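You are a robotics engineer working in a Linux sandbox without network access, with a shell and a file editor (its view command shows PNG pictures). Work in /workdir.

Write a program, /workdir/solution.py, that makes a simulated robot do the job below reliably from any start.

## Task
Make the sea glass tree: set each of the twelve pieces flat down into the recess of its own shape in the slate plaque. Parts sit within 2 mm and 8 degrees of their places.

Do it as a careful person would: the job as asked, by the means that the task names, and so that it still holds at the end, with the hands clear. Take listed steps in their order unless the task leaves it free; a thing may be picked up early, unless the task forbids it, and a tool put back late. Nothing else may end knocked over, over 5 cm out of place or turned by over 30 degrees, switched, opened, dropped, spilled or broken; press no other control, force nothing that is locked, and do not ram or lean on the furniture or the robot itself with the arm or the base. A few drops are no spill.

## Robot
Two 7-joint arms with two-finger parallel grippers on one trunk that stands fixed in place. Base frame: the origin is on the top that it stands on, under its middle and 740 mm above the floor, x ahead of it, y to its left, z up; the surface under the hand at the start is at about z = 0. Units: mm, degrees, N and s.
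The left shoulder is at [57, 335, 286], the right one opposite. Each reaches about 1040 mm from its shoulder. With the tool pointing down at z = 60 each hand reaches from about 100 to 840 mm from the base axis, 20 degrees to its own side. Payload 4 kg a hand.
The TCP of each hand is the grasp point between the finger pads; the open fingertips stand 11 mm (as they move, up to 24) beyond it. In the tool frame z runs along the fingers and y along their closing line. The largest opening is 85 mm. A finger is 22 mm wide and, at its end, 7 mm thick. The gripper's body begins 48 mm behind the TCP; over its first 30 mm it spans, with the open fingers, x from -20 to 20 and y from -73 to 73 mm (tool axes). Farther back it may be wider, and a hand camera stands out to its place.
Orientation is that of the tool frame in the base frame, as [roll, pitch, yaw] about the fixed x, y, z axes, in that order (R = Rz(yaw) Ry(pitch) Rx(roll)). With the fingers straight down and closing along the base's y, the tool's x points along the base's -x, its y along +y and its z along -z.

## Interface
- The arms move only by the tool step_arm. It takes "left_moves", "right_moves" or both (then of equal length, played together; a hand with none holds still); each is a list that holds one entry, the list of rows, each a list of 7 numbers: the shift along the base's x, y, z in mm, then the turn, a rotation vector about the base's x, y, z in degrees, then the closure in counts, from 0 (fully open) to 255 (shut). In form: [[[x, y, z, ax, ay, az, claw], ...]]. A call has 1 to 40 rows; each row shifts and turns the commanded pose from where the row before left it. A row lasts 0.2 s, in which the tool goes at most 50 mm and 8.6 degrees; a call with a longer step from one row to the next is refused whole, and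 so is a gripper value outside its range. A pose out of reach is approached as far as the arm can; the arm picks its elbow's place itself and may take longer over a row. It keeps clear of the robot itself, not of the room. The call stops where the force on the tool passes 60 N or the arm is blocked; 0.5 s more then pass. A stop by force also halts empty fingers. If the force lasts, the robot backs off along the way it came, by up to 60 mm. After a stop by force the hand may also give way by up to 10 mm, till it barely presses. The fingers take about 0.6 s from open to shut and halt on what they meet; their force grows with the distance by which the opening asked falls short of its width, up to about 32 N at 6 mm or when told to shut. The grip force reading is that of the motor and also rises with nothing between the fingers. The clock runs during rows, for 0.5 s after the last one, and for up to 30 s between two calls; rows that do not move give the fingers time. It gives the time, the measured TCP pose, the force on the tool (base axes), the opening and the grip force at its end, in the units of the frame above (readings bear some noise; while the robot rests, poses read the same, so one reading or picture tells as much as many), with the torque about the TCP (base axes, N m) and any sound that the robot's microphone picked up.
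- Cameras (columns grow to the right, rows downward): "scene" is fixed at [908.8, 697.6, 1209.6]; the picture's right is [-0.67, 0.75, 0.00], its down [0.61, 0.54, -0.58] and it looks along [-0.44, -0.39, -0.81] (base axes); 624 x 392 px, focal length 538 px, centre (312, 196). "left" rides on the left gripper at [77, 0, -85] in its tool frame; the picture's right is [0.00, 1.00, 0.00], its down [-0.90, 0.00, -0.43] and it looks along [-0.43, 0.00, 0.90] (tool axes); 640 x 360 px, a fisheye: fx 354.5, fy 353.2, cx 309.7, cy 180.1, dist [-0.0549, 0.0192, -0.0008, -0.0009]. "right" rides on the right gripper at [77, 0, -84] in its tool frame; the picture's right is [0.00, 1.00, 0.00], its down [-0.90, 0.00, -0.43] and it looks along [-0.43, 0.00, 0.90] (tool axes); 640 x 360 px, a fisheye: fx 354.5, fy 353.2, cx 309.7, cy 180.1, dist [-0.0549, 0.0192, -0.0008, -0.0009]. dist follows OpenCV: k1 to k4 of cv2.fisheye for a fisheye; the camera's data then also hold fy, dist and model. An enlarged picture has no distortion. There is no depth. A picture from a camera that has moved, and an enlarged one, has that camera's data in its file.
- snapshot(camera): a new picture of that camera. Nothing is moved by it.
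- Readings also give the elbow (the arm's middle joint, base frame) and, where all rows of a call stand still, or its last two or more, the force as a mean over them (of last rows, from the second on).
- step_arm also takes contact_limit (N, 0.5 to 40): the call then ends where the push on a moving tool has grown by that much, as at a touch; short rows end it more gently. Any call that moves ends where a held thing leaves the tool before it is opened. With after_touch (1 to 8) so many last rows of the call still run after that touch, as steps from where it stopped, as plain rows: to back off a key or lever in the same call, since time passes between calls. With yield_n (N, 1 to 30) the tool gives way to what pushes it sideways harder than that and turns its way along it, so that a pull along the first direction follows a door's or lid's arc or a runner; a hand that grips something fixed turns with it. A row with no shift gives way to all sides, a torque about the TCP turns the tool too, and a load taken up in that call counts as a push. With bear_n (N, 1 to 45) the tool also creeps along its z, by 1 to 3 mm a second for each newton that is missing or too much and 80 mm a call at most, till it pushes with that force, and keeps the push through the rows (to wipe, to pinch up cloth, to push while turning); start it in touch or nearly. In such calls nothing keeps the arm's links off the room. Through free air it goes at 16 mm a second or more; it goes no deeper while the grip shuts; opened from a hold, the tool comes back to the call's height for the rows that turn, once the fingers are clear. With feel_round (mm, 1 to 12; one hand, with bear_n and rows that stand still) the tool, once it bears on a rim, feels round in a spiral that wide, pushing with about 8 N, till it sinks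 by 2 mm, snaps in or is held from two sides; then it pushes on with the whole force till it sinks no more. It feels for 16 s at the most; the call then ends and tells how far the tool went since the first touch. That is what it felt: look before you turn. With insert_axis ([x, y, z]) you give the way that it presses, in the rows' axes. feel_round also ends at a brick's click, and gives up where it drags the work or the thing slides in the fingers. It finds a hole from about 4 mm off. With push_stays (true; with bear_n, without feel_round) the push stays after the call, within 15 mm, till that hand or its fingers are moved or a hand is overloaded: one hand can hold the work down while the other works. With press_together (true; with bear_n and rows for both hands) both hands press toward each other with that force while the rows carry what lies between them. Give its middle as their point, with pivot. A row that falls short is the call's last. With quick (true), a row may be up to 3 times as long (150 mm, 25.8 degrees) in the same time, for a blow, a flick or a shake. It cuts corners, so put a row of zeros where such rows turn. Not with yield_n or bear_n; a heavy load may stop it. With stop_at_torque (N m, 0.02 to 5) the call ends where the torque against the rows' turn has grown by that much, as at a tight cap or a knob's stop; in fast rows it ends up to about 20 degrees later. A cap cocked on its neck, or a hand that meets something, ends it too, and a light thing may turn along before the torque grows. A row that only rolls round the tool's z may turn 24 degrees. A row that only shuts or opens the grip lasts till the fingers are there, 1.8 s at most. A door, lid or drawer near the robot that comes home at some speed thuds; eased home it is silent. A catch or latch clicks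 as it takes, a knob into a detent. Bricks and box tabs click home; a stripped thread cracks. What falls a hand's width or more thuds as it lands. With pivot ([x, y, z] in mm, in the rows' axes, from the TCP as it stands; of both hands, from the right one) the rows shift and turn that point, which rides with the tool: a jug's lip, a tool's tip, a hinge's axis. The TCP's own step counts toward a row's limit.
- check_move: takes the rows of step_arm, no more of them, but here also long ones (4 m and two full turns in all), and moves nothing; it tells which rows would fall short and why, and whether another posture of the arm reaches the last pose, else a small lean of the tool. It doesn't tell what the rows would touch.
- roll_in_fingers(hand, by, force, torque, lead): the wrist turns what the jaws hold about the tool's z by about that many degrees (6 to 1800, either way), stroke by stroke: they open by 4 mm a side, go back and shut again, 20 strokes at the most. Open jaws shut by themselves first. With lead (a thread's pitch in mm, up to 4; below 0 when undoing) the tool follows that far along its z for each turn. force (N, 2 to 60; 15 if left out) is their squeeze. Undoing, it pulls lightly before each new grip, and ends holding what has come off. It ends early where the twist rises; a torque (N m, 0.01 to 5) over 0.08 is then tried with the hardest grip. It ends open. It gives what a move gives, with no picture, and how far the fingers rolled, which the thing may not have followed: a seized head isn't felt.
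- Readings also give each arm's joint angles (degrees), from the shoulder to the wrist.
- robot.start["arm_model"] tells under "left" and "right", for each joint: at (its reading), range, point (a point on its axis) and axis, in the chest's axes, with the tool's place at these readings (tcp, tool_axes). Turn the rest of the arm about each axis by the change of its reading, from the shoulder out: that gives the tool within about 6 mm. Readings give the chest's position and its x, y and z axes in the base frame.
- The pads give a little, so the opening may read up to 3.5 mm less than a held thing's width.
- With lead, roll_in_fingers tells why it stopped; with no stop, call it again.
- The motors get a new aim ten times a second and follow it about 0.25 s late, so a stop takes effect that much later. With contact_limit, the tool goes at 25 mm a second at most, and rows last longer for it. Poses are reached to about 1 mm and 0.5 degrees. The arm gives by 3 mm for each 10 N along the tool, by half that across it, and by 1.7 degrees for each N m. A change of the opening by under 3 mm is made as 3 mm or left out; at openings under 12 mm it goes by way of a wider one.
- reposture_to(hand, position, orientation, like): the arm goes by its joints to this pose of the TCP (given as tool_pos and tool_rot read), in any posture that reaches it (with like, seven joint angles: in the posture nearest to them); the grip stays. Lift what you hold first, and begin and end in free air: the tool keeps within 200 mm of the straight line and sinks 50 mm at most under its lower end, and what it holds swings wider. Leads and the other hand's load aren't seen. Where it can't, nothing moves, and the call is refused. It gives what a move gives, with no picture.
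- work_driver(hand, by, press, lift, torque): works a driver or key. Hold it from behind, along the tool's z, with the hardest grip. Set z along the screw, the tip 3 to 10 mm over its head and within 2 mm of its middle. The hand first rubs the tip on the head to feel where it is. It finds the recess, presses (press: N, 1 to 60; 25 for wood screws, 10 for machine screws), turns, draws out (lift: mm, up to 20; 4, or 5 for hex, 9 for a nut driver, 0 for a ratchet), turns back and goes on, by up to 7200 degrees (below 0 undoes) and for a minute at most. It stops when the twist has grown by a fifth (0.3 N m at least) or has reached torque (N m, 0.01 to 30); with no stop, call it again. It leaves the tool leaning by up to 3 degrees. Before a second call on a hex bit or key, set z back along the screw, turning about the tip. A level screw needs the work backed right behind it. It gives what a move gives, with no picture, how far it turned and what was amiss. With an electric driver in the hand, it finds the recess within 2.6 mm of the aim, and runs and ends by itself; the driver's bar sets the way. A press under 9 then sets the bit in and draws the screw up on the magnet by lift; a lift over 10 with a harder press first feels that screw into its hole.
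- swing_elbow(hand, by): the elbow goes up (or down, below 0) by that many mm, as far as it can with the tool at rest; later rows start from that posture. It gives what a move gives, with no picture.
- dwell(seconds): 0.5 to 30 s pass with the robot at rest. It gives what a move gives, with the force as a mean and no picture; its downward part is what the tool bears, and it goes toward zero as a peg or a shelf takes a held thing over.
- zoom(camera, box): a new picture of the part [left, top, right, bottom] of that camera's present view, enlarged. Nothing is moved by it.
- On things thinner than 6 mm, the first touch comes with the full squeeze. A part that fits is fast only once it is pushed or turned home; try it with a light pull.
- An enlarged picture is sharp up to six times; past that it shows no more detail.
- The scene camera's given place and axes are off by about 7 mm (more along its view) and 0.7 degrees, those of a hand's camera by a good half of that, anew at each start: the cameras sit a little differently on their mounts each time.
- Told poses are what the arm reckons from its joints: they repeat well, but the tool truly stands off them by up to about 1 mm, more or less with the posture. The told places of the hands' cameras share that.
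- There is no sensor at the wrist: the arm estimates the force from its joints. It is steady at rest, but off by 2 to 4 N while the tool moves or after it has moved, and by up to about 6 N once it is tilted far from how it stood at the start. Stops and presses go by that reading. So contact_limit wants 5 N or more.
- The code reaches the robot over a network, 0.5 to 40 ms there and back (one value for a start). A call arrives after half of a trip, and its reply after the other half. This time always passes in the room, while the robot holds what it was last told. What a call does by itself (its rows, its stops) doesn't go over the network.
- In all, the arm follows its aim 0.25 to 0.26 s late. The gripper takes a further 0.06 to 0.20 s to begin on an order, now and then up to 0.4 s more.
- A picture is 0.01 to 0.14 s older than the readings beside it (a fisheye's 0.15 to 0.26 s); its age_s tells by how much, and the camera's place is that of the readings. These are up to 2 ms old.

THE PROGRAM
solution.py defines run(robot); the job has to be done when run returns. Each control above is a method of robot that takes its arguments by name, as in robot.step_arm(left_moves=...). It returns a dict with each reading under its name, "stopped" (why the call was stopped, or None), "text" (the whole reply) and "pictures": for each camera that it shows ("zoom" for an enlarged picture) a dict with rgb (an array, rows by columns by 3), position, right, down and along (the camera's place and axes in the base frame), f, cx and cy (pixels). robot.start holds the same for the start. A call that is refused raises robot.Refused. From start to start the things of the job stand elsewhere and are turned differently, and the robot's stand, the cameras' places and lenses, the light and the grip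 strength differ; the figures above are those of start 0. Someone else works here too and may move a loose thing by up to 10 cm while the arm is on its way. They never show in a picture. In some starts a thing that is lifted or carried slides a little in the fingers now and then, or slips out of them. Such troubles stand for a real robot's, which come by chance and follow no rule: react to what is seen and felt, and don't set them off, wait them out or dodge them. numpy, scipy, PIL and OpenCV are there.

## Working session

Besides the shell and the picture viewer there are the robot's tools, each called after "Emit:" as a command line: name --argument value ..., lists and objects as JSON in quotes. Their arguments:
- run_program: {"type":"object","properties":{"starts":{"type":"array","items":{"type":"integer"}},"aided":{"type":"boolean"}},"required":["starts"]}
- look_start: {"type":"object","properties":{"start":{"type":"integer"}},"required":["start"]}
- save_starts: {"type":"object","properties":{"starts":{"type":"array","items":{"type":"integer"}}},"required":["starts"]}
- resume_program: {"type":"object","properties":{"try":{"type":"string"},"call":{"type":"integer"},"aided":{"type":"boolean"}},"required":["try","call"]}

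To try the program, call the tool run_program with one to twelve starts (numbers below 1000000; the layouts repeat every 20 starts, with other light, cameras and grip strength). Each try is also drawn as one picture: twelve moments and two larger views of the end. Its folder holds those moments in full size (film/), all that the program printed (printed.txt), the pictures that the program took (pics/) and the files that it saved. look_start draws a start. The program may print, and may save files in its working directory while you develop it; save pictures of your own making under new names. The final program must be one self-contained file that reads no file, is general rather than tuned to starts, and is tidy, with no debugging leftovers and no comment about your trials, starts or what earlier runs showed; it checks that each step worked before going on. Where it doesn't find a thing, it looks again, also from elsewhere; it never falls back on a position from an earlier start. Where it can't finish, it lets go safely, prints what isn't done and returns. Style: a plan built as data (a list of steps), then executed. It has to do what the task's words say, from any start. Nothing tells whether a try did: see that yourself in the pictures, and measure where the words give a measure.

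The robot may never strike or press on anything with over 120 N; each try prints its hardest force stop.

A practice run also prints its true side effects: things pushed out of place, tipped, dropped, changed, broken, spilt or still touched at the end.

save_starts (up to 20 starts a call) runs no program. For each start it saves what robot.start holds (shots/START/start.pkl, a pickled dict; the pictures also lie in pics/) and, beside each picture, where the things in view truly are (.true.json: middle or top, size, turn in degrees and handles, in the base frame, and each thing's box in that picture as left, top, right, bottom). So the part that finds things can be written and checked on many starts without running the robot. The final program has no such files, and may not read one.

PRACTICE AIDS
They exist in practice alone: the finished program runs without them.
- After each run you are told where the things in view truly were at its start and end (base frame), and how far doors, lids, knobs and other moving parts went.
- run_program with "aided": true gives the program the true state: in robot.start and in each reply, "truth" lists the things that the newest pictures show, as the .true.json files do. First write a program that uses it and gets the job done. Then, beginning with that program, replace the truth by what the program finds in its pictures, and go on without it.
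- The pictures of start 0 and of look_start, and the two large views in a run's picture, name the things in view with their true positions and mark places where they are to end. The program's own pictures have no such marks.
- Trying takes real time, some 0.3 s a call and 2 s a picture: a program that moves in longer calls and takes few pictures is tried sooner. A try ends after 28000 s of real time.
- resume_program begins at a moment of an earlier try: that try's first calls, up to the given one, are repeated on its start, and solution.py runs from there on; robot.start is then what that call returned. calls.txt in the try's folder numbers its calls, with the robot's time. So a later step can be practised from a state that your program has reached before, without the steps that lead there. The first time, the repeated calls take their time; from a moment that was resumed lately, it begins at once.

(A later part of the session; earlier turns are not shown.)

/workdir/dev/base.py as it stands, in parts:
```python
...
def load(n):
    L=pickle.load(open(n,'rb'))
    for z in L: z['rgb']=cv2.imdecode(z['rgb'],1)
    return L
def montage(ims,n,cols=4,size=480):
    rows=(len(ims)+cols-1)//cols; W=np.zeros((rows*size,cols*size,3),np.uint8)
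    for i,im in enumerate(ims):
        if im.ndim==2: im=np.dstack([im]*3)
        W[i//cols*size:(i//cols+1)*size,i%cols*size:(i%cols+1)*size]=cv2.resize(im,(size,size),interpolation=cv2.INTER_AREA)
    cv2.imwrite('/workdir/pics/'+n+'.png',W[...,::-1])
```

View /workdir/pics/a.png

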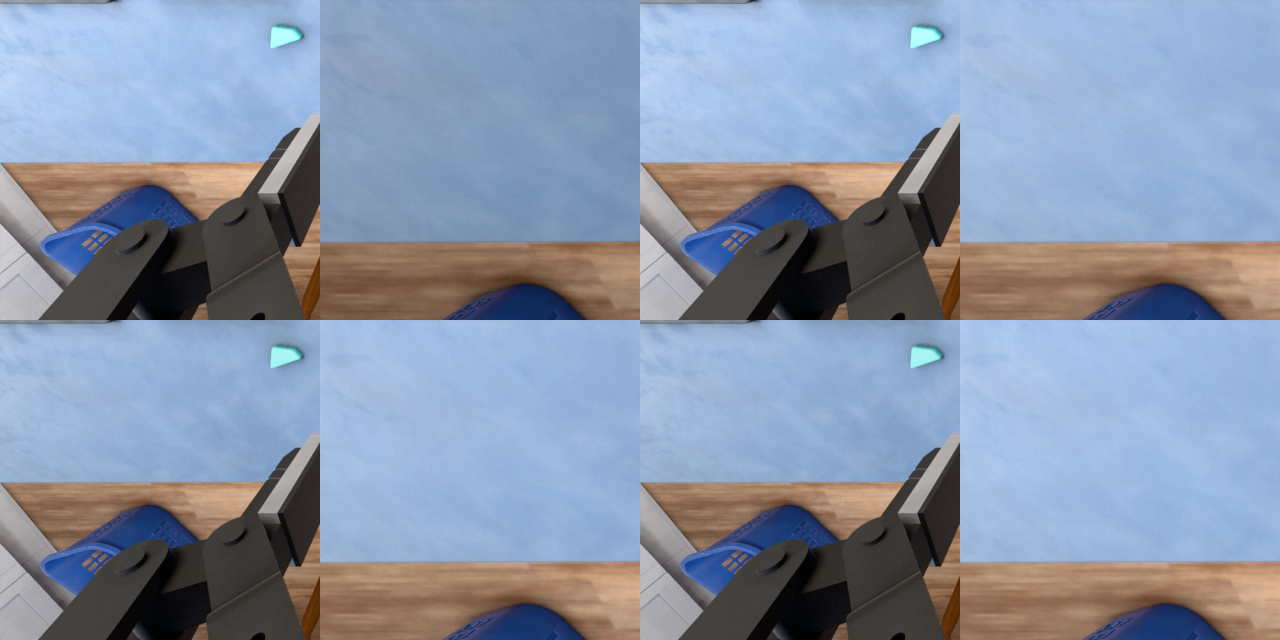

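```bash
cd /workdir; mkdir -p src; cat > src/00_head.py <<'E'
"""Sea glass tree: sets twelve glass pieces into their recesses in a slate plaque.

Units are mm, degrees and N; poses are 4x4 matrices in the robot's base frame.
"""
import itertools
import warnings
from dataclasses import dataclass, field

import cv2
import numpy as np
from scipy import ndimage
from scipy.optimize import least_squares
from scipy.spatial.transform import Rotation

warnings.filterwarnings("ignore", message="Gimbal lock")


class Trouble(Exception):
    """A step did not work out."""


E
cat > src/10_geom.py <<'E'
# ---------------------------------------------------------------- geometry

X, Y, Z = np.eye(3)


def norm(v):
    return np.linalg.norm(v, axis=-1)


def unit(v):
    v = np.asarray(v, float)
    return v / np.maximum(norm(v), 1e-12)[..., None]


def pose(position=(0, 0, 0), rotation=np.eye(3)):
    position, rotation = np.asarray(position, float), np.asarray(rotation, float)
    result = np.zeros(np.broadcast_shapes(position.shape[:-1], rotation.shape[:-2]) + (4, 4))
    result[..., :3, :3], result[..., :3, 3], result[..., 3, 3] = rotation, position, 1
    return result


def turn(axis, degrees=1.0):
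    """Rotation matrices about an axis; a rotation vector may be given alone."""
    vector = np.asarray(axis, float) * np.asarray(degrees, float)[..., None]
    flat = Rotation.from_rotvec(vector.reshape(-1, 3), degrees=True).as_matrix()
    return flat.reshape(vector.shape + (3,))


def turn_vector(rotation):
    return Rotation.from_matrix(rotation).as_rotvec(degrees=True)


def inverse(frame):
    back = np.swapaxes(frame[..., :3, :3], -1, -2)
    return pose(-(back @ frame[..., :3, 3:])[..., 0], back)


def apply(frame, points):
    return np.asarray(points) @ np.swapaxes(frame[..., :3, :3], -1, -2) + frame[..., None, :3, 3]


def shifted(frame, by):
    return pose(frame[..., :3, 3] + by, frame[..., :3, :3])


def nudged(frame, change):
    """The frame shifted by change[:3] and turned about its own origin by change[3:]."""
    change = np.asarray(change, float)
    return pose(frame[..., :3, 3] + change[..., :3], turn(change[..., 3:]) @ frame[..., :3, :3])


def difference(start, end):
    """The change that nudges start to end."""
    return np.r_[end[:3, 3] - start[:3, 3], turn_vector(end[:3, :3] @ start[:3, :3].T)]


def near(a, b, mm, degrees):
    change = difference(a, b)
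    return norm(change[:3]) <= mm and norm(change[3:]) <= degrees


def angle(a, b):
    return np.degrees(np.arccos(np.clip(np.sum(unit(a) * unit(b), -1), -1, 1)))


def swing(a, b):
    """The rotation vector of the shortest turn from direction a to direction b."""
    return unit(np.cross(a, b) + 1e-9 * X) * angle(a, b)[..., None]


def flat_pose(x, y, z, yaw):
    return pose((x, y, z), turn(Z, yaw))


def yaw_of(frame):
    return np.degrees(np.arctan2(frame[1, 0], frame[0, 0]))


E
cat > src/40_arm.py <<'E'
# ---------------------------------------------------------------- arms

SIDES = {"left": 1, "right": -1}
SHOULDER = np.array([60, 330, 286.0])
UPPER_ARM, FOREARM, WRIST_TO_TCP = 420.8, 314.3, 309.5
JOINT_LOW = np.array([-175, -126, -175, 15, -175, -117, -175.0])
JOINT_HIGH = np.array([175, 126, 175, 145, 175, 117, 175.0])
TOOL_DOWN = np.diag([-1.0, 1.0, -1.0])
ROWS_PER_CALL = 40


def joint_angles(side, tools, swivel=0.0):
    """Joint angles for tool poses with the elbow swivelled from upright; NaN out of reach."""
    sign = SIDES[side]
    rotation = tools[..., :3, :3]
    line = tools[..., :3, 3] - WRIST_TO_TCP * rotation[..., 2] - SHOULDER * (1, sign, 1)
    length, along = norm(line)[..., None], unit(line)
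    cos = (UPPER_ARM ** 2 + length ** 2 - FOREARM ** 2) / (2 * UPPER_ARM * length)
    up = unit(Z - along[..., 2:] * along)
    out = np.cos(np.radians(swivel)) * up + np.sin(np.radians(swivel)) * np.cross(along, up)
    upper = unit(cos * along + np.sqrt(np.maximum(1 - cos ** 2, 0)) * out)
    frame, angles = np.eye(3), []
    for link in (upper, unit(line - UPPER_ARM * upper), rotation[..., 2]):
        local = np.einsum("...ji,...j->...i", frame, link)
        angles += [np.degrees(np.arctan2(local[..., 1], local[..., 0])), angle(local, Z)]
        frame = frame @ turn(Z, angles[-2]) @ turn(Y, angles[-1])
    local = np.einsum("...ji,...j->...i", frame, -rotation[..., 0])
    angles.append(np.degrees(np.arctan2(local[..., 1], local[..., 0])))
    angles = np.stack(angles, -1) * (-sign, 1, sign, 1, sign, 1, sign)
    return np.where(np.abs(cos) < 1, angles, np.nan)


def joint_room(angles):
    return np.nan_to_num(np.minimum(angles - JOINT_LOW, JOINT_HIGH - angles).min(-1), nan=-90)


def comfort(side, tools):
    """How many degrees the arm has to spare at these tool poses, up to 25."""
    return np.max([np.minimum(joint_room(joint_angles(side, tools, swivel)), 25) - abs(swivel) / 5
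                   for swivel in (0, -25, 25, -50, 50)], axis=0)


def leg(start, end, laps=0):
    """Waypoints along a straight line, with so many extra laps about the tool's axis."""
    tip = swing(start[:3, 2], end[:3, 2])
    rest = (turn(tip) @ start[:3, :3]).T @ end[:3, :3]
    roll = np.degrees(np.arctan2(rest[1, 0], rest[0, 0])) + 360 * laps
    count = int(np.hypot(norm(tip), roll) / 40) + 1
    share = np.arange(1, count + 1) / count
    return list(pose(start[:3, 3] + share[:, None] * (end - start)[:3, 3],
                     turn(tip, share) @ start[:3, :3] @ turn(Z, roll * share)))


def roll_of(side, tools):
    """The roll of the wrist, summed over its two roll joints and followed along a path."""
    angles = joint_angles(side, tools)
    return SIDES[side] * (angles[..., 6] + angles[..., 4] * np.cos(np.radians(angles[..., 5])))


class Arm:
    """One arm: its readings, the pose it was last told to take, and its moves."""

    def __init__(self, robot, side):
        self.robot, self.side = robot, side
        self.claw = 0
        self.read(robot.start)
        self.aim = self.tool

    def read(self, reply):
        side = self.side
        rotation = Rotation.from_euler("xyz", reply[side + "_tool_rot"], degrees=True)
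        self.tool = pose(reply[side + "_tool_pos"], rotation.as_matrix())
        self.force = np.array(reply[side + "_contact_force"])
        self.width = reply[side + "_gripper_width"]
        self.joints = np.array(reply[side + "_joint angles"])

    def rows(self, path, mm, degrees):
        rows = []
        for start, end in zip([self.aim] + path, path):
            change = difference(start, end)
            count = int(max(norm(change[:3]) / mm, norm(change[3:]) / degrees)) + 1
            rows += [[*map(float, change / count), self.claw]] * count
        return rows

    def play(self, rows, **options):
        """Runs rows; tells whether a touch or a block ended them."""
        for first in range(0, len(rows), ROWS_PER_CALL):
            moves = {self.side + "_moves": [rows[first:first + ROWS_PER_CALL]]}
            reply = self.robot.step_arm(**moves, **options)
            self.read(reply)
            if reply["stopped"]:
                return True
        return False

    def rest(self, rows=2):
        self.play([[0.0] * 6 + [self.claw]] * rows)

    def follow(self, path, mm=45, degrees=8.4, **options):
        """Moves through waypoints; tells whether the last one was reached."""
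        rows = self.rows(path, mm, degrees) + [[0.0] * 6 + [self.claw]] * 2
        stopped = self.play(rows, **options)
        reached = not stopped and near(self.tool, path[-1], 3, 2)
        self.aim = path[-1] if reached else self.tool
        return reached

    def reaches(self, path):
        rows = self.rows(path, 2000, 60)
        if len(rows) > ROWS_PER_CALL:
            return False
        try:
            reply = self.robot.check_move(**{self.side + "_moves": [rows]})
        except self.robot.Refused:
            return False
        return "fall short" not in reply["text"]

    def home(self):
        """A pose from which the arm gets anywhere: its joints are in mid range."""
        sign = SIDES[self.side]
        return pose((440, 300 * sign, 220), turn(Z, 180) @ TOOL_DOWN)

    def ways(self, start, end):
        """The two ways round from start to end, the one that spares the last joint first."""
        ways = [leg(start, end, laps) for laps in (-1, 0, 1)]
        ways = sorted(ways, key=len)[:2]

        def strain(way):
            fine = [start] + [nudged(a, difference(a, b) * share)
                              for a, b in zip([start] + way, way) for share in (0.25, 0.5, 0.75, 1)]
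            last = joint_angles(self.side, np.array(fine))[:, 6]
            last = np.unwrap(last[np.isfinite(last)], period=360)
            if len(last) == 0:
                return 999
            if start is self.aim:
                last += 360 * np.round((self.joints[6] - last[0]) / 360)
            return max(abs(last[-1]), 170) + len(way) / 10

        return sorted(ways, key=strain)

    def route(self, goal, then=(), height=0):
        """Waypoints to the goal, passing at the given height or above, from which the arm
        can go on through the poses in then; None if there are none."""
        start = self.aim
        rise = shifted(start, Z * max(height - start[2, 3], 0)) if height > start[2, 3] else start
        over = shifted(goal, Z * max(height - goal[2, 3], 0))
        home = self.home()
        middles = self.ways(rise, over)
        middles += [way + self.ways(home, over)[0] for way in self.ways(rise, home)]
        for middle in middles:
            path = [rise] + middle + [goal]
            if self.reaches(path + list(then)):
                return path
        return None

    def travel(self, goal, then=(), height=0):
        path = self.route(goal, then, height)
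        if path is None:
            raise Trouble(f"the {self.side} arm finds no way to {goal[:3, 3].round()}")
        if not self.follow(path):
            raise Trouble(f"the {self.side} arm stopped short of {goal[:3, 3].round()}")

    def open_to(self, width):
        self.claw = int(np.clip(round((85.3 - width) * 3), 0, 255))
        self.rest(5)


E
cat > build.sh <<'E'
#!/bin/sh
cd /workdir; cat src/*.py | sed -e :a -e '/^\n*$/{$d;N;ba' -e '}' > dev/prog.py
E
chmod +x build.sh; ./build.sh
cat > dev/util.py <<'E'
import sys,pickle,time,json,os
sys.path.insert(0,'/workdir/dev')
import numpy as np, cv2
from prog import *
from base import load, montage
np.set_printoptions(precision=2,suppress=True,linewidth=170)
SZ={(33,35):0,(41,32):1,(34,29):2,(41,25):3,(37,32):4,(40,21):5,(34,30):6,(43,28):7,(30,29):8,(39,25):9,(39,30):10,(38,25):11}
def tp(truth): return {SZ[int(t['size'][0]),int(t['size'][1])]:t for t in truth if 'piece' in t['name']}
MOUNT0=pose([77.5,0,-84.3],np.array([[0,1,0],[-.9025,0,-.4307],[-.4307,0,.9025]]).T)
class Rec:
    def __init__(s,robot): s.rb=robot; s.log=[]; s.arms={h:Arm(robot,h) for h in SIDES}
    def zoom(s,h,box,**tag):
        r=s.rb.zoom(camera=h,box=[float(b) for b in box]); z=dict(r['pictures']['zoom']); z.update(tag,hand=h,box=box)
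        if h!='scene': a=s.arms[h]; z.update(tool=a.tool,width=a.width,q=a.joints)
        z['rgb']=cv2.imencode('.png',z['rgb'])[1].ravel()
        s.log.append(z); return z
    def pix(s,h,P):
        v=apply(inverse(s.arms[h].tool@MOUNT0),[P])[0]; r=np.hypot(v[0],v[1]); th=np.arctan2(r,v[2])
        td=th*(1-.0549*th**2+.0192*th**4-.0008*th**6-.0009*th**8)
        return np.array([309.7+354.5*td*v[0]/r,180.1+353.2*td*v[1]/r]),np.linalg.norm(v)
    def zoom_at(s,h,P,size,strict=False,**tag):
        u,d=s.pix(h,P); a=min(size/2/d*354,180); v=np.clip(u,a,np.array([640,360])-a)
        if strict and (norm(u-v)>a*.3): return None
        return s.zoom(h,[v[0]-a,v[1]-a,v[0]+a,v[1]+a],**tag)
    def save(s,n='log.pkl'): pickle.dump(s.log,open(n,'wb'))
def cam_pose(c,target,yaw):
    R=turn(Z,yaw)@np.array([[0,1,0],[1,0,0],[0,0,-1.]]).T
    return pose(c,turn(swing(-Z,np.array(target,float)-c))@R)@inverse(MOUNT0)
E
cat > solution.py <<'E'
import sys; sys.path.insert(0,'/workdir/dev')
from util import *
def run(robot):
    b=Rec(robot); L,R=b.arms['left'],b.arms['right']
    truth=robot.start['truth']; T=tp(truth)
    pl=[t for t in truth if 'plaque' in t['name']][0]; c=np.array(pl['centre'])
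    def tv(a,g):
        try: a.travel(g,height=120); a.rest(); return True
        except Trouble as e: print(e); return False
    RL=turn(X,-25.5)@np.array([[0,0,1],[-1,0,0],[0,-1,0.]]).T
    if tv(L,pose(np.array([450,400,330.])-RL@[77,0,-85],RL)):
      for y in (180,90):
        tv(R,pose([450,-50,300.],turn(Z,y)@TOOL_DOWN))
        for w in (85,32):
            R.open_to(w); b.zoom_at('left',[450,-50,400],330,other=R.tool,ow=R.width,kind='grip'); b.zoom_at('left',[450,-50,335],160,other=R.tool,ow=R.width,kind='grip')
    R.open_to(85)
    park=lambda a: tv(a,pose([300,SIDES[a.side]*650,250],turn(Z,180+50*SIDES[a.side])@TOOL_DOWN))
    for a,o in ((R,L),(L,R)):
        park(o); h=a.side
        for yaw,off in ((0,(0,0)),(180,(0,0)),(90,(0,0)),(-90,(0,0)),(0,(-130,0)),(180,(130,0)),(90,(0,-130)),(-90,(0,130))):
            if tv(a,cam_pose(c+[*off,330],c,yaw)):
                print(h,yaw,off,a.joints,joint_angles(h,a.tool))
                b.zoom_at(h,c+[0,0,8],330,kind='plaque')
                if h=='right':
                    for p in ((-75,0),(10,-45),(10,45),(75,-55),(75,55)): b.zoom_at(h,c+[*p,8],130,True,kind='recess')
        for k,t in T.items():
            p=np.array(t['centre'])
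            if (p[1]>c[1])!=(h=='left'): continue
            for yaw,off in ((180,(0,0)),(180,(130,0)),(90*SIDES[h],(0,-130*SIDES[h]))):
                if tv(a,cam_pose(p+[*off,200],p,yaw)): b.zoom_at(h,p,60,kind='piece',k=k,t=t)
    b.save()
E
```

```text
(no output)
```

Emit:
run_program --starts '[0]' --aided true

```text
start 0: the program ran to its end; ended at 282 s after 268 calls; force stops 0; side effects: none; picture: runs/007_start0/film.png
truly, at the start (base frame, mm): slate plaque middle [315.0, 115.0, 8.0], turned 90.0 degrees; sea glass piece middle [398.0, -151.0, 25.0], turned 152.0 degrees; sea glass piece middle [477.0, -161.0, 15.0], turned 60.0 degrees; sea glass piece middle [337.0, 363.0, 25.0], turned 68.0 degrees; sea glass piece middle [208.0, -151.0, 25.0], turned 147.0 degrees; sea glass piece middle [214.0, 291.0, 25.0], turned 116.0 degrees; sea glass piece middle [197.0, 428.0, 16.0], turned -16.0 degrees; sea glass piece middle [401.0, 482.0, 7.0], turned 138.0 degrees; sea glass piece middle [502.0, 424.0, 7.0], turned 118.0 degrees; sea glass piece middle [240.0, -257.0, 7.0], turned 1.0 degrees; sea glass piece middle [312.0, -229.0, 7.0], turned -175.0 degrees; sea glass piece middle [292.0, -35.0, 7.0], turned -50.0 degrees; sea glass piece middle [288.0, 361.0, 25.0], turned 106.0 degrees; first glass board middle [330.0, -130.0, 9.0], turned 90.0 degrees; second glass board middle [330.0, 360.0, 9.0], turned 90.0 degrees
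truly, at the end (base frame, mm): slate plaque middle [315.0, 115.0, 8.0], turned 90.0 degrees; sea glass piece middle [398.0, -151.0, 25.0], turned 152.0 degrees; sea glass piece middle [477.0, -161.0, 15.0], turned 60.0 degrees; sea glass piece middle [337.0, 363.0, 25.0], turned 68.0 degrees; sea glass piece middle [208.0, -151.0, 25.0], turned 147.0 degrees; sea glass piece middle [214.0, 291.0, 25.0], turned 116.0 degrees; sea glass piece middle [197.0, 428.0, 16.0], turned -16.0 degrees; sea glass piece middle [401.0, 482.0, 7.0], turned 138.0 degrees; sea glass piece middle [502.0, 424.0, 7.0], turned 118.0 degrees; sea glass piece middle [240.0, -257.0, 7.0], turned 1.0 degrees; sea glass piece middle [312.0, -229.0, 7.0], turned -175.0 degrees; sea glass piece middle [292.0, -35.0, 7.0], turned -50.0 degrees; sea glass piece middle [288.0, 361.0, 25.0], turned 106.0 degrees; second glass board middle [330.0, 360.0, 9.0], turned 90.0 degrees
right 0 (0, 0) [ 42.5  46.5  -9.2  56.2 -12.5  94.2 131. ] [ 46.5   46.06   0.    56.48 -18.31  95.18 134.58]
right 180 (0, 0) [113.4  32.1  53.6  96.1  -2.8  52.7 -65.4] [ 78.82  25.14   0.    94.85  29.49  58.26 -94.26]
the right arm stopped short of [315. 149. 229.]
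right -90 (0, 0) [ 56.8  16.6  11.8 109.1 -33.   40.1  66.6] [ 47.67  16.72   0.   108.73 -27.54  38.24  61.47]
right 0 (-130, 0) [ 63.5  27.9  -0.1  80.9  -3.8  72.7 117.4] [ 63.75  27.9   -0.    80.95  -3.95  72.59 117.27]
right 180 (130, 0) [ 80.2  37.5  44.4  73.  -23.   76.4 -37.9] [ 56.73  33.14  -0.    71.93   3.61  72.93 -57.74]
right 90 (0, -130) [  96.4   39.    69.5   85.3  -33.2   82.9 -116.1] [  57.79   26.24    0.     83.67    1.98   73.51 -148.51]
right -90 (0, 130) [ 73.4  35.4  21.1  69.6 -14.6  73.8  37.4] [62.24 34.83  0.   69.   -1.68 72.51 28.31]
the right arm finds no way to [ 174. -151.  116.]
the right arm finds no way to [ 206. -257.   98.]
the right arm finds no way to [ 278. -229.   98.]
the left arm stopped short of [349. 115. 229.]
left 180 (0, 0) [ 17.6  -0.1 -48.8 129.4  33.8  45.3 -89.3] [-112.18    1.21  180.    130.65   33.87   45.84  -90.56]
left 90 (0, 0) [ 14.6   2.    4.3 127.4 -33.4  50.6 101.1] [ 10.81   2.12   0.   127.3  -33.27  50.31 100.59]
left -90 (0, 0) [  75.4   27.7   28.9   94.1    3.7   80.4 -138.3] [  56.06   26.34    0.     93.28   13.72   82.16 -150.53]
left 0 (-130, 0) [ 28.2   4.3 -17.2 114.   -1.7  64.5 135.3] [ 44.63   3.62   0.   114.48  -3.04  64.56 136.64]
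left 180 (130, 0) [ 41.4  11.1   6.5 105.7   1.1  60.2 -35.4] [ 36.15  11.26   0.   105.48   2.57  60.21 -37.17]
left 90 (0, -130) [ 35.6  11.  -10.6 105.9  -0.8  60.4  44.3] [ 44.69  10.58   0.   106.33  -3.18  60.38  46.72]
left -90 (0, 130) [  42.1    4.2    8.4  114.     2.7   64.  -124.7] [  34.44    4.45    0.    113.78    3.34   63.98 -125.87]
the left arm finds no way to [303. 363. 116.]
the left arm finds no way to [180. 291. 116.]
the left arm finds no way to [163. 428. 107.]
the left arm finds no way to [197. 386. 143.]
the left arm finds no way to [254. 361. 116.]
```

```bash
cd /workdir; python3 -c "
import sys; sys.path.insert(0,'dev')
from util import *
L=load('runs/007_start0/log.pkl')
montage([z['rgb'] for z in L if z['kind']=='grip'],'a',4,400)
P=[z for z in L if z['kind']=='piece']
print([z['k'] for z in P])
montage([z['rgb'] for z in P],'b',7,270)
"
```

```text
[0, 0, 0, 1, 1, 1, 3, 3, 8, 8, 9, 9, 10, 10, 10, 2, 2, 4, 4, 5, 6, 6, 6, 7, 7, 7, 11, 11]
```

View /workdir/pics/a.png

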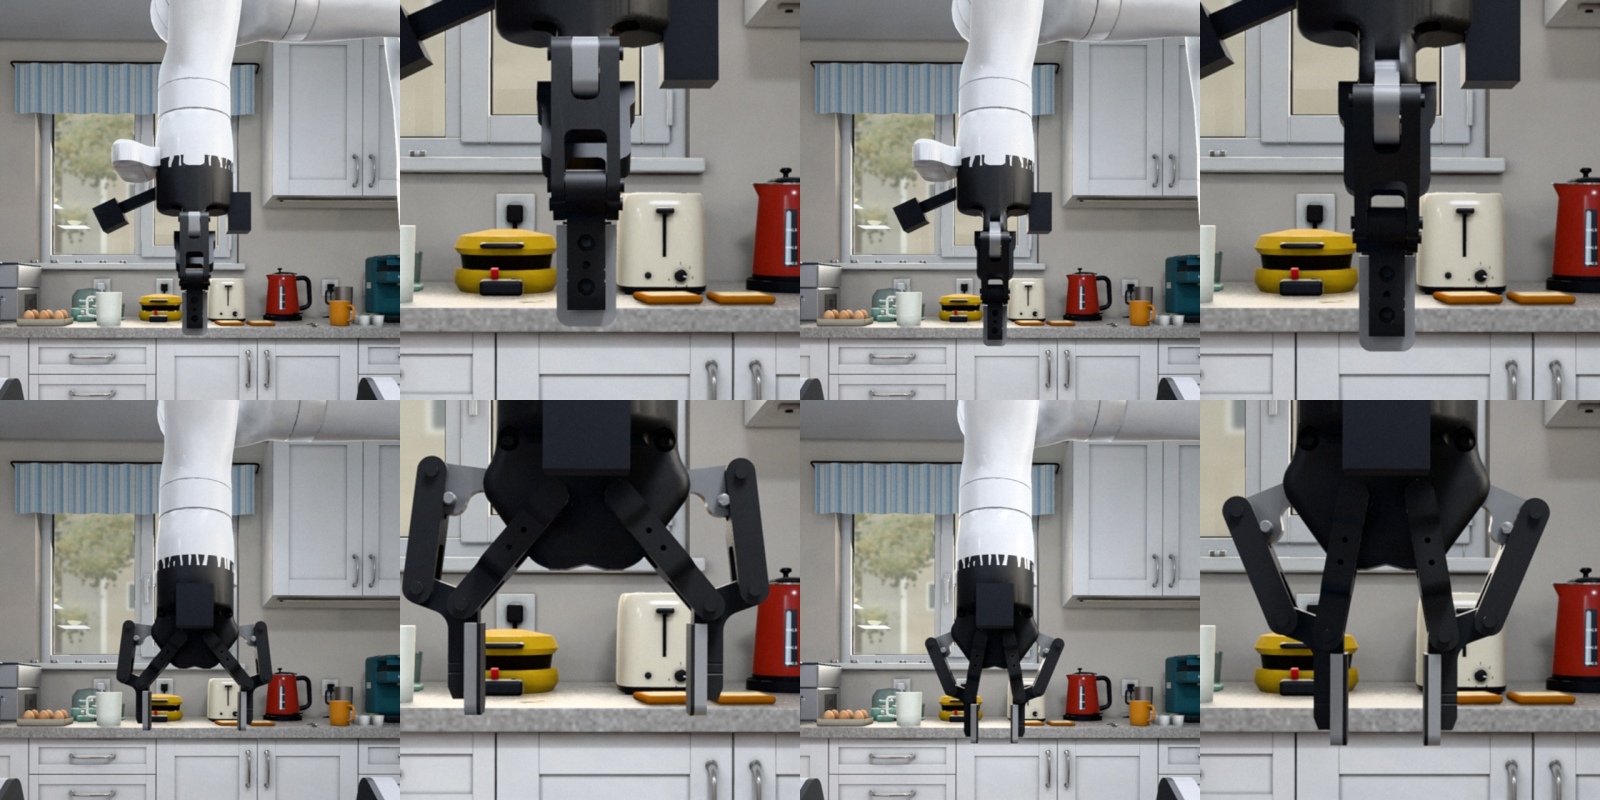

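View /workdir/pics/b.png

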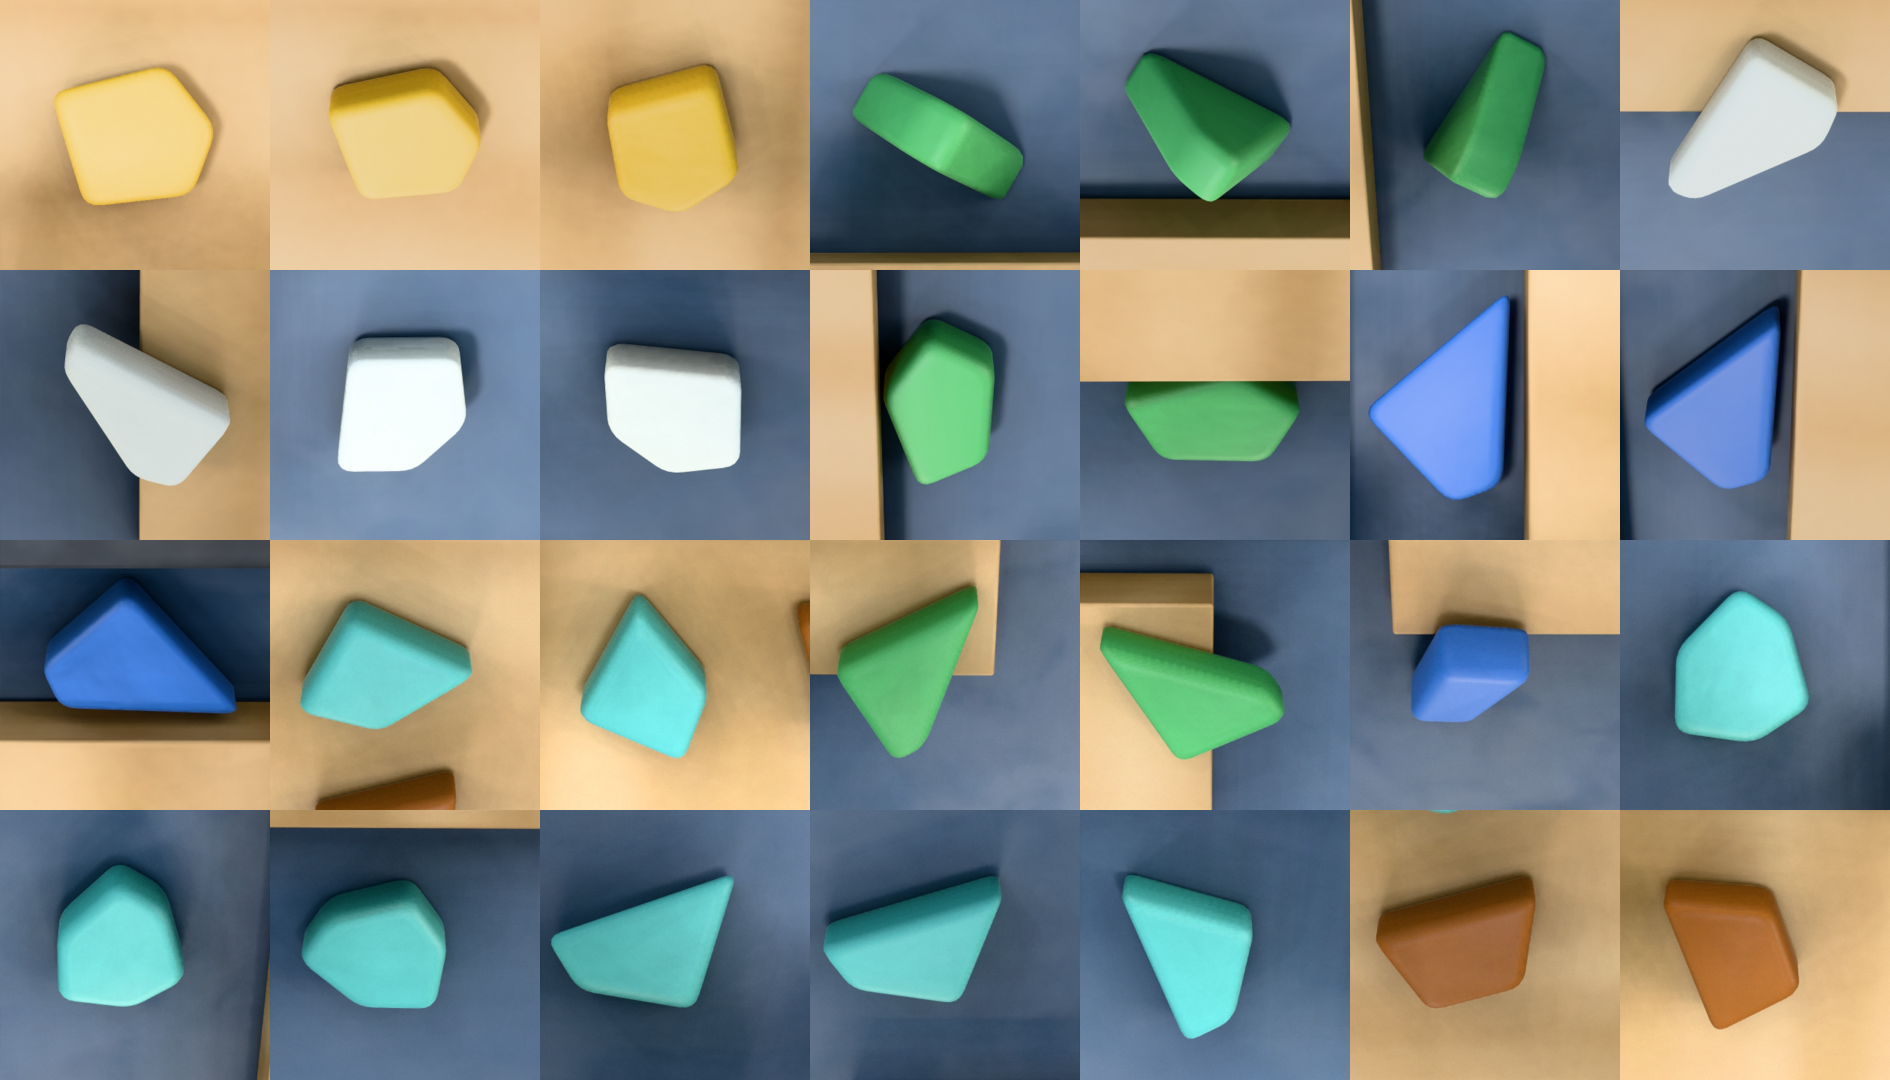

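```bash
cd /workdir; cat >> dev/util.py <<'E'
def camT(z): 
    R=np.array([z['right'],z['down'],z['along']]).T; u,_,v=np.linalg.svd(R); return pose(z['position'],u@v)
def proj(z,P,T=None):
    v=apply(inverse(camT(z) if T is None else T),P); return v[...,:2]/v[...,2:]*z['f']+[z['cx'],z['cy']]
E
python3 -c "
import sys; sys.path.insert(0,'dev')
from util import *
L=load('runs/007_start0/log.pkl')
P=[z for z in L if z['kind']=='recess']
for i,z in enumerate(P): print(i,z['position'],z['f'],end=' | ')
ims=[]
for i in (0,11,17,24,30):
    z=P[min(i,len(P)-1)]; 
    ims.append(z['rgb'])
z=P[17]; ims.append(cv2.resize(z['rgb'][200:440,200:440],(640,640),interpolation=cv2.INTER_CUBIC))
montage([(255*(i/255.)**0.7).astype(np.uint8) for i in ims],'a',3,560)
for z in L[::9]:
    if z['hand']!='scene': M=inverse(z['tool'])@camT(z); print(z['hand'],M[:3,3],turn_vector(M[:3,:3]@MOUNT0[:3,:3].T))
"
```

```text
0 [312.1 112.5 339.9] 1481.4 | 1 [312.1 112.5 339.9] 1507.9 | 2 [312.1 112.5 339.9] 1507.9 | 3 [312.1 112.5 339.9] 1441.1 | 4 [312.1 112.5 339.9] 1438.3 | 5 [314.6 113.6 339.8] 1486.0 | 6 [314.6 113.6 339.8] 1504.7 | 7 [314.6 113.6 339.8] 1504.7 | 8 [314.6 113.6 339.8] 1433.9 | 9 [314.6 113.6 339.8] 1432.5 | 10 [314.8 116.4 337.2] 1469.2 | 11 [314.8 116.4 337.2] 1498.4 | 12 [314.7 116.4 337.2] 1498.4 | 13 [314.7 116.4 337.2] 1435.4 | 14 [314.7 116.4 337.2] 1436.8 | 15 [184.6 114.8 337.1] 1466.2 | 16 [184.6 114.8 337.1] 1639.0 | 17 [184.6 114.8 337.1] 1644.7 | 18 [184.6 114.8 337.1] 1709.4 | 19 [184.6 114.8 337.1] 1713.5 | 20 [446.9 116.2 337.3] 1746.9 | 21 [446.9 116.2 337.3] 1611.3 | 22 [446.9 116.2 337.3] 1609.5 | 23 [446.9 116.2 337.2] 1438.3 | 24 [446.9 116.2 337.2] 1435.4 | 25 [316.3 -16.4 336.8] 1605.9 | 26 [316.3 -16.4 336.8] 1547.0 | 27 [316.3 -16.4 336.8] 1713.5 | 28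 [316.3 -16.4 336.8] 1463.2 | 29 [316.3 -16.4 336.8] 1675.5 | 30 [314.3 246.7 337.3] 1600.5 | 31 [314.3 246.7 337.3] 1715.5 | 32 [314.3 246.7 337.3] 1552.0 | 33 [314.3 246.7 337.3] 1683.3 | 34 [314.3 246.7 337.3] 1473.7 | left [ 76.41  -0.72 -83.77] [-0.03  0.05 -0.07]
right [ 78.58  -0.51 -84.13] [ 0.1   0.04 -0.  ]
right [ 78.48  -0.66 -84.35] [-0.08 -0.01  0.04]
right [ 78.56  -0.47 -84.23] [ 0.09  0.03 -0.01]
right [ 78.65  -0.91 -84.02] [-0.11 -0.04 -0.02]
right [ 78.48  -0.83 -84.44] [ 0.02 -0.05  0.04]
right [ 78.62  -0.55 -84.13] [-0.05  0.01  0.07]
right [ 78.32  -0.65 -84.09] [-0.05  0.03  0.01]
left [ 76.24  -0.94 -84.12] [-0.05 -0.01 -0.02]
left [ 76.47  -0.34 -83.95] [-0.03 -0.03 -0.01]
```

View /workdir/pics/a.png

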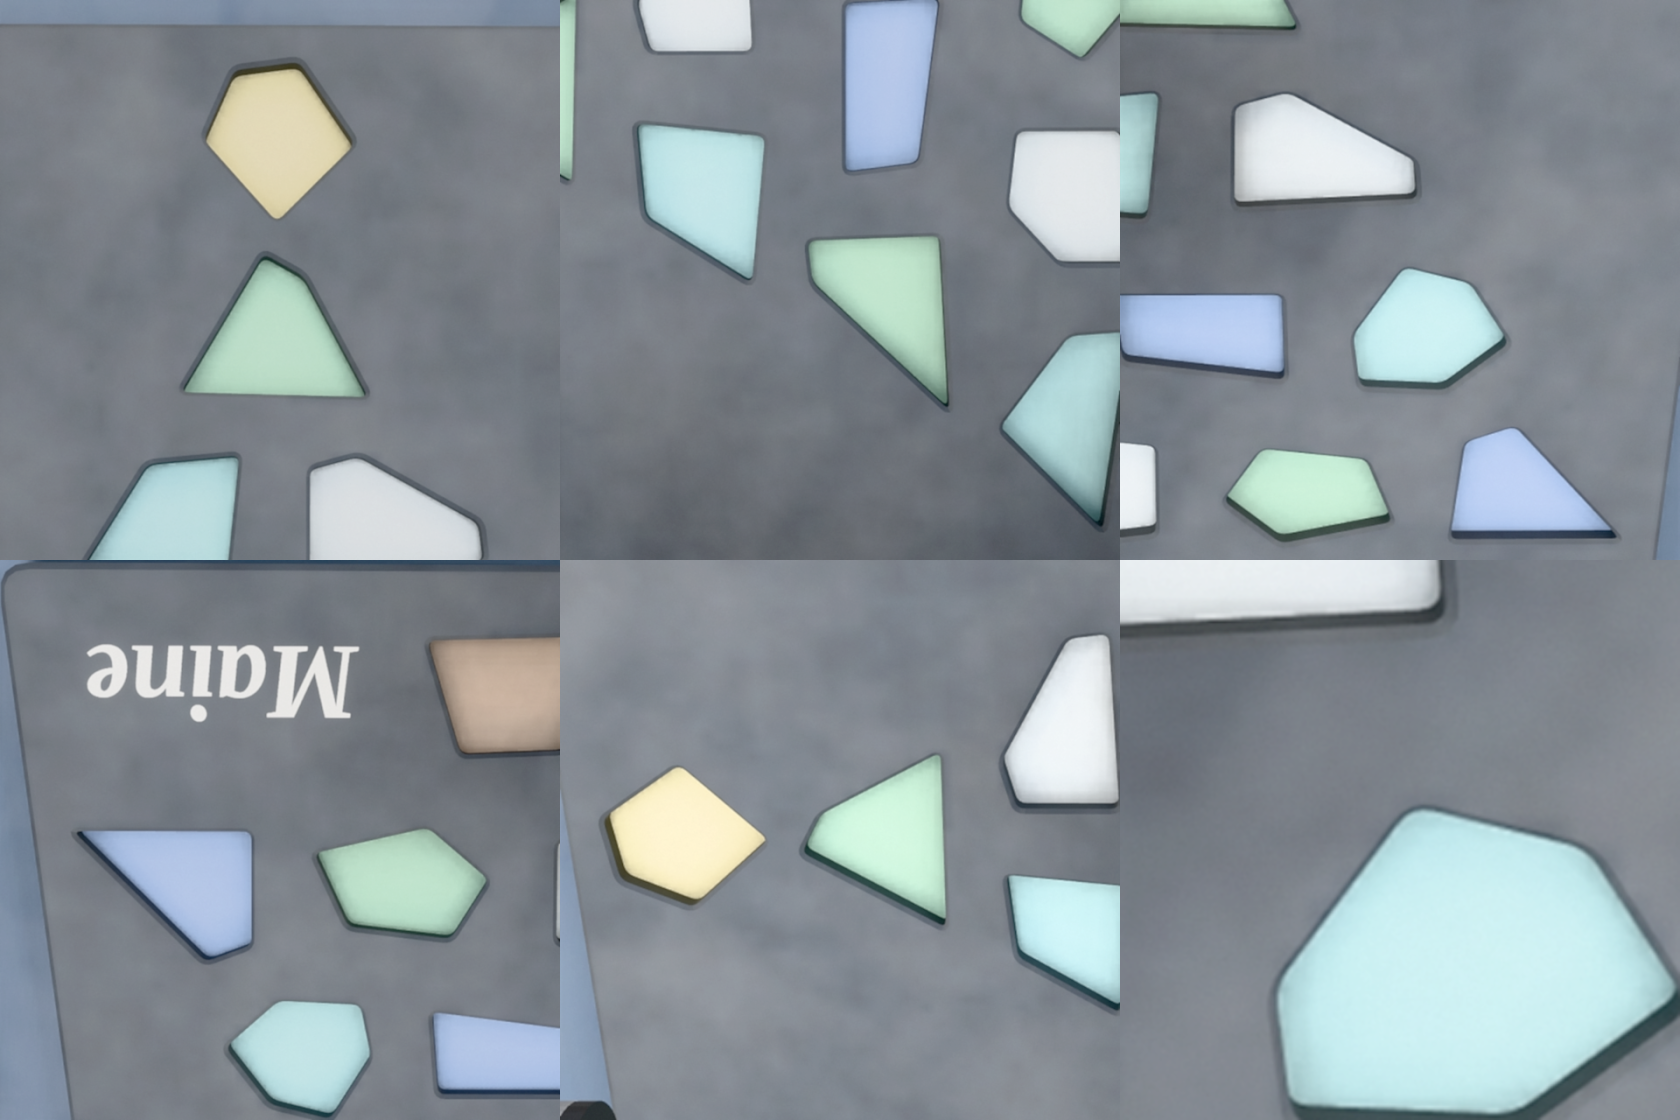

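```bash
cd /workdir; cat > dev/model_plaque.py <<'E'
from util import *
from scipy.sparse import lil_matrix
L=[z for z in load('/workdir/runs/007_start0/log.pkl') if z['kind'] in('plaque','recess')]
PL=flat_pose(315,115,0,90)
z=L[0]; s=4
gx,gy=np.meshgrid(np.arange(-130,130,1/s),np.arange(-155,155,1/s))
uv=proj(z,apply(PL,np.stack([gx,gy,gx*0+13],-1).reshape(-1,3))).reshape(gx.shape+(2,)).astype(np.float32)
im=cv2.remap(z['rgb'],uv[...,0],uv[...,1],cv2.INTER_LINEAR).max(2).astype(np.float32)
cen=[(0,113),(0,65),(-27,21),(25,21),(-50,-24),(0,-24),(54,-23),(-80,-67),(-27,-68),(27,-68),(80,-70),(0,-114)]
NV=[5,4,4,5,4,4,6,4,5,5,4,4]
polys=[]
for c,n in zip(cen,NV):
    i,j=int((c[1]+155)*s),int((c[0]+130)*s)
    lab,_=ndimage.label(im>0.72*im[i,j]); m=(lab==lab[i,j]).astype(np.uint8)
    h=cv2.convexHull(max(cv2.findContours(m,0,1)[0],key=len))
    p=cv2.approxPolyN(h.astype(np.float32),n)[0].reshape(-1,2)/s-[130,155]
    if np.sum(p[:,0]*np.roll(p[:,1],-1)-p[:,1]*np.roll(p[:,0],-1))<0: p=p[::-1]
    polys.append(p)
def lines(p):
    d=unit(np.roll(p,-1,0)-p); n=np.c_[d[:,1],-d[:,0]]; return n,np.sum(n*p,1)
off=np.cumsum([0]+NV)
V=np.concatenate(polys); nxt=np.concatenate([o+np.roll(np.arange(n),-1) for o,n in zip(off,NV)])
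# group by camera position
G=[];gi=[]
for z in L:
    if not G or norm(G[-1][0][:3,3]-z['position'])>1: G.append((camT(z),z['hand']))
    gi.append(len(G)-1)
ng=len(G)
def unpack(x):
    return x[:V.size].reshape(-1,2),x[V.size:V.size+4],x[V.size+4:V.size+16].reshape(2,6),x[V.size+16:V.size+19],x[V.size+19:].reshape(-1,6)
x=np.r_[V.ravel(),11,15,0,0,np.zeros(15+6*ng)]
def cams(x):
    _,_,he,pl,d=unpack(x); P=inverse(flat_pose(315+pl[0],115+pl[1],0,90+pl[2]))
    return [P@nudged(T@nudged(np.eye(4),he[int(h=='left')]),dd) for (T,h),dd in zip(G,d)]
def pts(x,C,e,t):
    v,zz=unpack(x)[:2]; a,b=v[e],v[nxt[e]]; p=a+(b-a)*t[:,None]; d=unit(b-a); n=np.c_[d[:,1],-d[:,0]]
    far=np.sum((p-C[:2,3])*n,1)>0
    return np.c_[p,np.where(far,zz[0],zz[1])],np.c_[d,0*t],far
for it,R in enumerate((5,3,1.2,1.0)):
    C=cams(x); obs=[]; v=unpack(x)[0]
    for z,g in zip(L,gi):
        e=np.repeat(np.arange(len(V)),7); ln=norm(v[nxt]-v)[e]; t=(2.2+(ln-4.4)*np.tile(np.linspace(0,1,7),len(V)))/ln
        P,D,far=pts(x,C[g],e,t); u=proj(z,P,C[g]); du=proj(z,P+D*.1,C[g])-u; sc=norm(du)*10; du=unit(du); n=np.c_[-du[:,1],du[:,0]]
        cc=proj(z,P+np.c_[D[:,1],-D[:,0],0*t],C[g])-u; n*=np.sign(np.sum(cc*n,1))[:,None]
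        k=np.arange(-R*sc.mean()-1,R*sc.mean()+1,.25); q=u[:,None]+n[:,None]*k[:,None]
        gr=cv2.GaussianBlur(z['rgb'].astype(np.float32).mean(2),(0,0),.8)
        pr=ndimage.map_coordinates(gr,[q[...,1],q[...,0]],order=3,mode='nearest'); d=-(pr[:,2:]-pr[:,:-2]); i=d[:,1:-1].argmax(1)+1; r=np.arange(len(i))
        sub=.5*(d[r,i-1]-d[r,i+1])/(d[r,i-1]-2*d[r,i]+d[r,i+1]-1e-9); m=u+n*(k[i+1]+.25*np.clip(sub,-1,1))[:,None]
        ok=(m>6).all(1)&(m<633).all(1)&(d[r,i]>4)&(ln>5)
        obs.append((z,g,e[ok],t[ok],m[ok],n[ok]))
    def res(x,show=False):
        C=cams(x); v,zz,he,pl,d=unpack(x); out=[]
        for z,g,e,t,m,n in obs:
            P,_,far=pts(x,C[g],e,t); r=np.sum((proj(z,P,C[g])-m)*n,1)-np.where(far,zz[2],zz[3]); out.append(r/.25)
        if show: print('rms',np.round([np.median(abs(o))*.25*1.48 for o in out[::5]],2))
        return np.r_[np.concatenate(out),(d/[.5,.5,.5,.08,.08,.08]).ravel()*.7,(he/[4,4,4,.5,.5,.5]).ravel(),pl/[.05,.05,.005],(zz[1]-15)/.01,(v-V).ravel()*.01]
    x=least_squares(res,x,loss='soft_l1',max_nfev=6,x_scale='jac').x
    res(x,True); v,zz,he,pl,d=unpack(x); print(zz,he,pl)
print(d)
pickle.dump(([v[a:b] for a,b in zip(off,off[1:])],zz,he,cams(x),gi),open('/workdir/dev/plaque.pkl','wb'))
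for a,b in zip(off,off[1:]): print(np.round(v[a:b],1).tolist())
# outer size
C=cams(x)
for z,g in zip(L,gi):
    if z['kind']!='plaque': continue
    o=[]
    for ax,sg,hf in ((0,1,118),(0,-1,118),(1,1,142),(1,-1,142)):
        k=np.arange(-3,3,.1); t=np.linspace(-80,80,40); P=np.zeros((len(k),40,3)); P[...,ax]=sg*(hf+k[:,None]); P[...,1-ax]=t; P[...,2]=15
        q=proj(z,P.reshape(-1,3),C[g]); pr=ndimage.map_coordinates(z['rgb'][...,2].astype(float),[q[:,1],q[:,0]],order=1).reshape(len(k),40).mean(1)
        o.append(k[np.argmax(np.gradient(pr))])
    print(np.round(o,1),end=' ')
E
cd dev; time python3 model_plaque.py
```

```text
rms [0.87 4.51 5.41 5.18 2.23 1.61 1.33 4.81 5.3  2.66]
[11.19 14.98 -0.13 -0.1 ] [[ 0.15  0.02  0.09 -0.    0.03  0.01]
 [ 2.25 -0.11 -0.98  0.02  0.29  0.07]] [-0.01  0.11  0.  ]
rms [0.66 3.56 4.24 4.22 1.64 1.09 0.98 4.11 3.17 2.4 ]
[11.19 14.99 -0.12 -0.08] [[ 0.17  0.02  0.11 -0.    0.03  0.01]
 [ 1.99 -0.14 -1.89  0.02  0.25  0.03]] [-0.02  0.11  0.  ]
rms [0.39 0.99 1.65 0.78 0.57 0.5  0.52 1.11 1.23 0.79]
[11.27 14.98 -0.09 -0.08] [[ 0.24  0.02  0.53 -0.    0.04 -0.01]
 [ 1.73 -0.27 -7.75  0.03  0.21 -0.  ]] [-0.02  0.13 -0.01]
rms [0.34 0.72 1.07 0.7  0.54 0.5  0.45 0.97 0.99 0.9 ]
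[11.27 14.97 -0.09 -0.09] [[ 0.24  0.02  0.52 -0.    0.04 -0.01]
 [ 1.7  -0.27 -8.04  0.03  0.21  0.  ]] [-0.02  0.13 -0.01]
[[-0.14  0.17 -0.36  0.03  0.03  0.06]
 [ 0.01 -1.71 -0.74 -0.28 -0.    0.09]
 [ 0.71 -0.66 -0.37 -0.11 -0.12  0.09]
 [-0.08  0.09 -0.19  0.02  0.01  0.06]
 [-0.07 -1.54 -0.07 -0.28  0.01  0.06]
 [-0.62 -0.82 -0.34 -0.1   0.08  0.3 ]
 [ 0.7  -0.45  0.43 -0.06 -0.12  0.17]
 [ 0.99 -1.82  8.39 -0.27 -0.16 -0.03]
 [-2.15 -1.11 -1.22 -0.19  0.3  -0.02]
 [ 1.51  0.08  1.93  0.01 -0.29  0.01]
 [-0.72  0.74  1.12  0.11  0.04  0.4 ]
 [ 0.83 -1.9   1.16 -0.3  -0.07  0.18]
 [-1.66 -0.61 -0.98 -0.08  0.49 -0.21]
 [ 2.17  0.07  0.28 -0.   -0.22  0.09]]
[[18.4, 115.7], [4.1, 136.1], [-12.0, 133.8], [-19.5, 116.8], [-1.5, 96.3]]
[[5.8, 82.4], [-4.7, 88.2], [-25.2, 53.7], [20.3, 52.2]]
[[-10.7, 37.8], [-33.6, 35.6], [-49.9, 9.6], [-14.2, 6.4]]
[[50.5, 11.4], [49.2, 21.2], [18.9, 37.7], [7.0, 34.2], [6.9, 9.4]]
[[-38.8, -36.5], [-39.8, -4.4], [-50.0, -5.3], [-81.0, -38.6]]
[[18.3, -13.6], [-22.6, -13.5], [-20.8, -31.3], [19.9, -37.1]]
[[75.6, -27.4], [64.4, -10.9], [48.3, -6.4], [36.5, -24.8], [38.8, -38.6], [59.6, -40.0]]
[[-63.3, -68.5], [-86.0, -51.1], [-110.7, -76.4], [-62.8, -84.2]]
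[[-13.1, -81.9], [-13.0, -55.5], [-31.9, -53.7], [-45.7, -66.7], [-44.4, -85.7]]
[[48.6, -78.7], [41.2, -59.5], [14.4, -56.7], [4.6, -72.2], [19.7, -85.1]]
[[107.8, -83.4], [78.6, -50.6], [66.6, -55.2], [63.9, -83.9]]
[[18.5, -128.7], [14.8, -67.6], [-16.8, -108.1], [-21.9, -129.9]]
[1.4 0.3 2.9 2.9] [ 1.6 -0.2  2.8  2.9] [ 1.6 -0.6  2.9  2.9] [ 1.2 -1.3  2.9  2.9] [ 1.5 -0.8  2.9 -1.4] [ 1.  -0.5  2.7  1.3] [ 2.5  2.6 -3.   1.7] [ 0.1 -3.  -2.3 -2.5] [-0.5  2.9  2.9  0.7] [ 1.4 -1.6  2.9  2.9] [ 0.4 -0.7  2.3  2.4] [ 0.7 -2.7  1.6  2.9] [-1.  -1.9  2.6  0.7] [1.1 2.7 2.2 2.6] 
real	0m14.892s
user	0m16.810s
sys	0m0.306s
```

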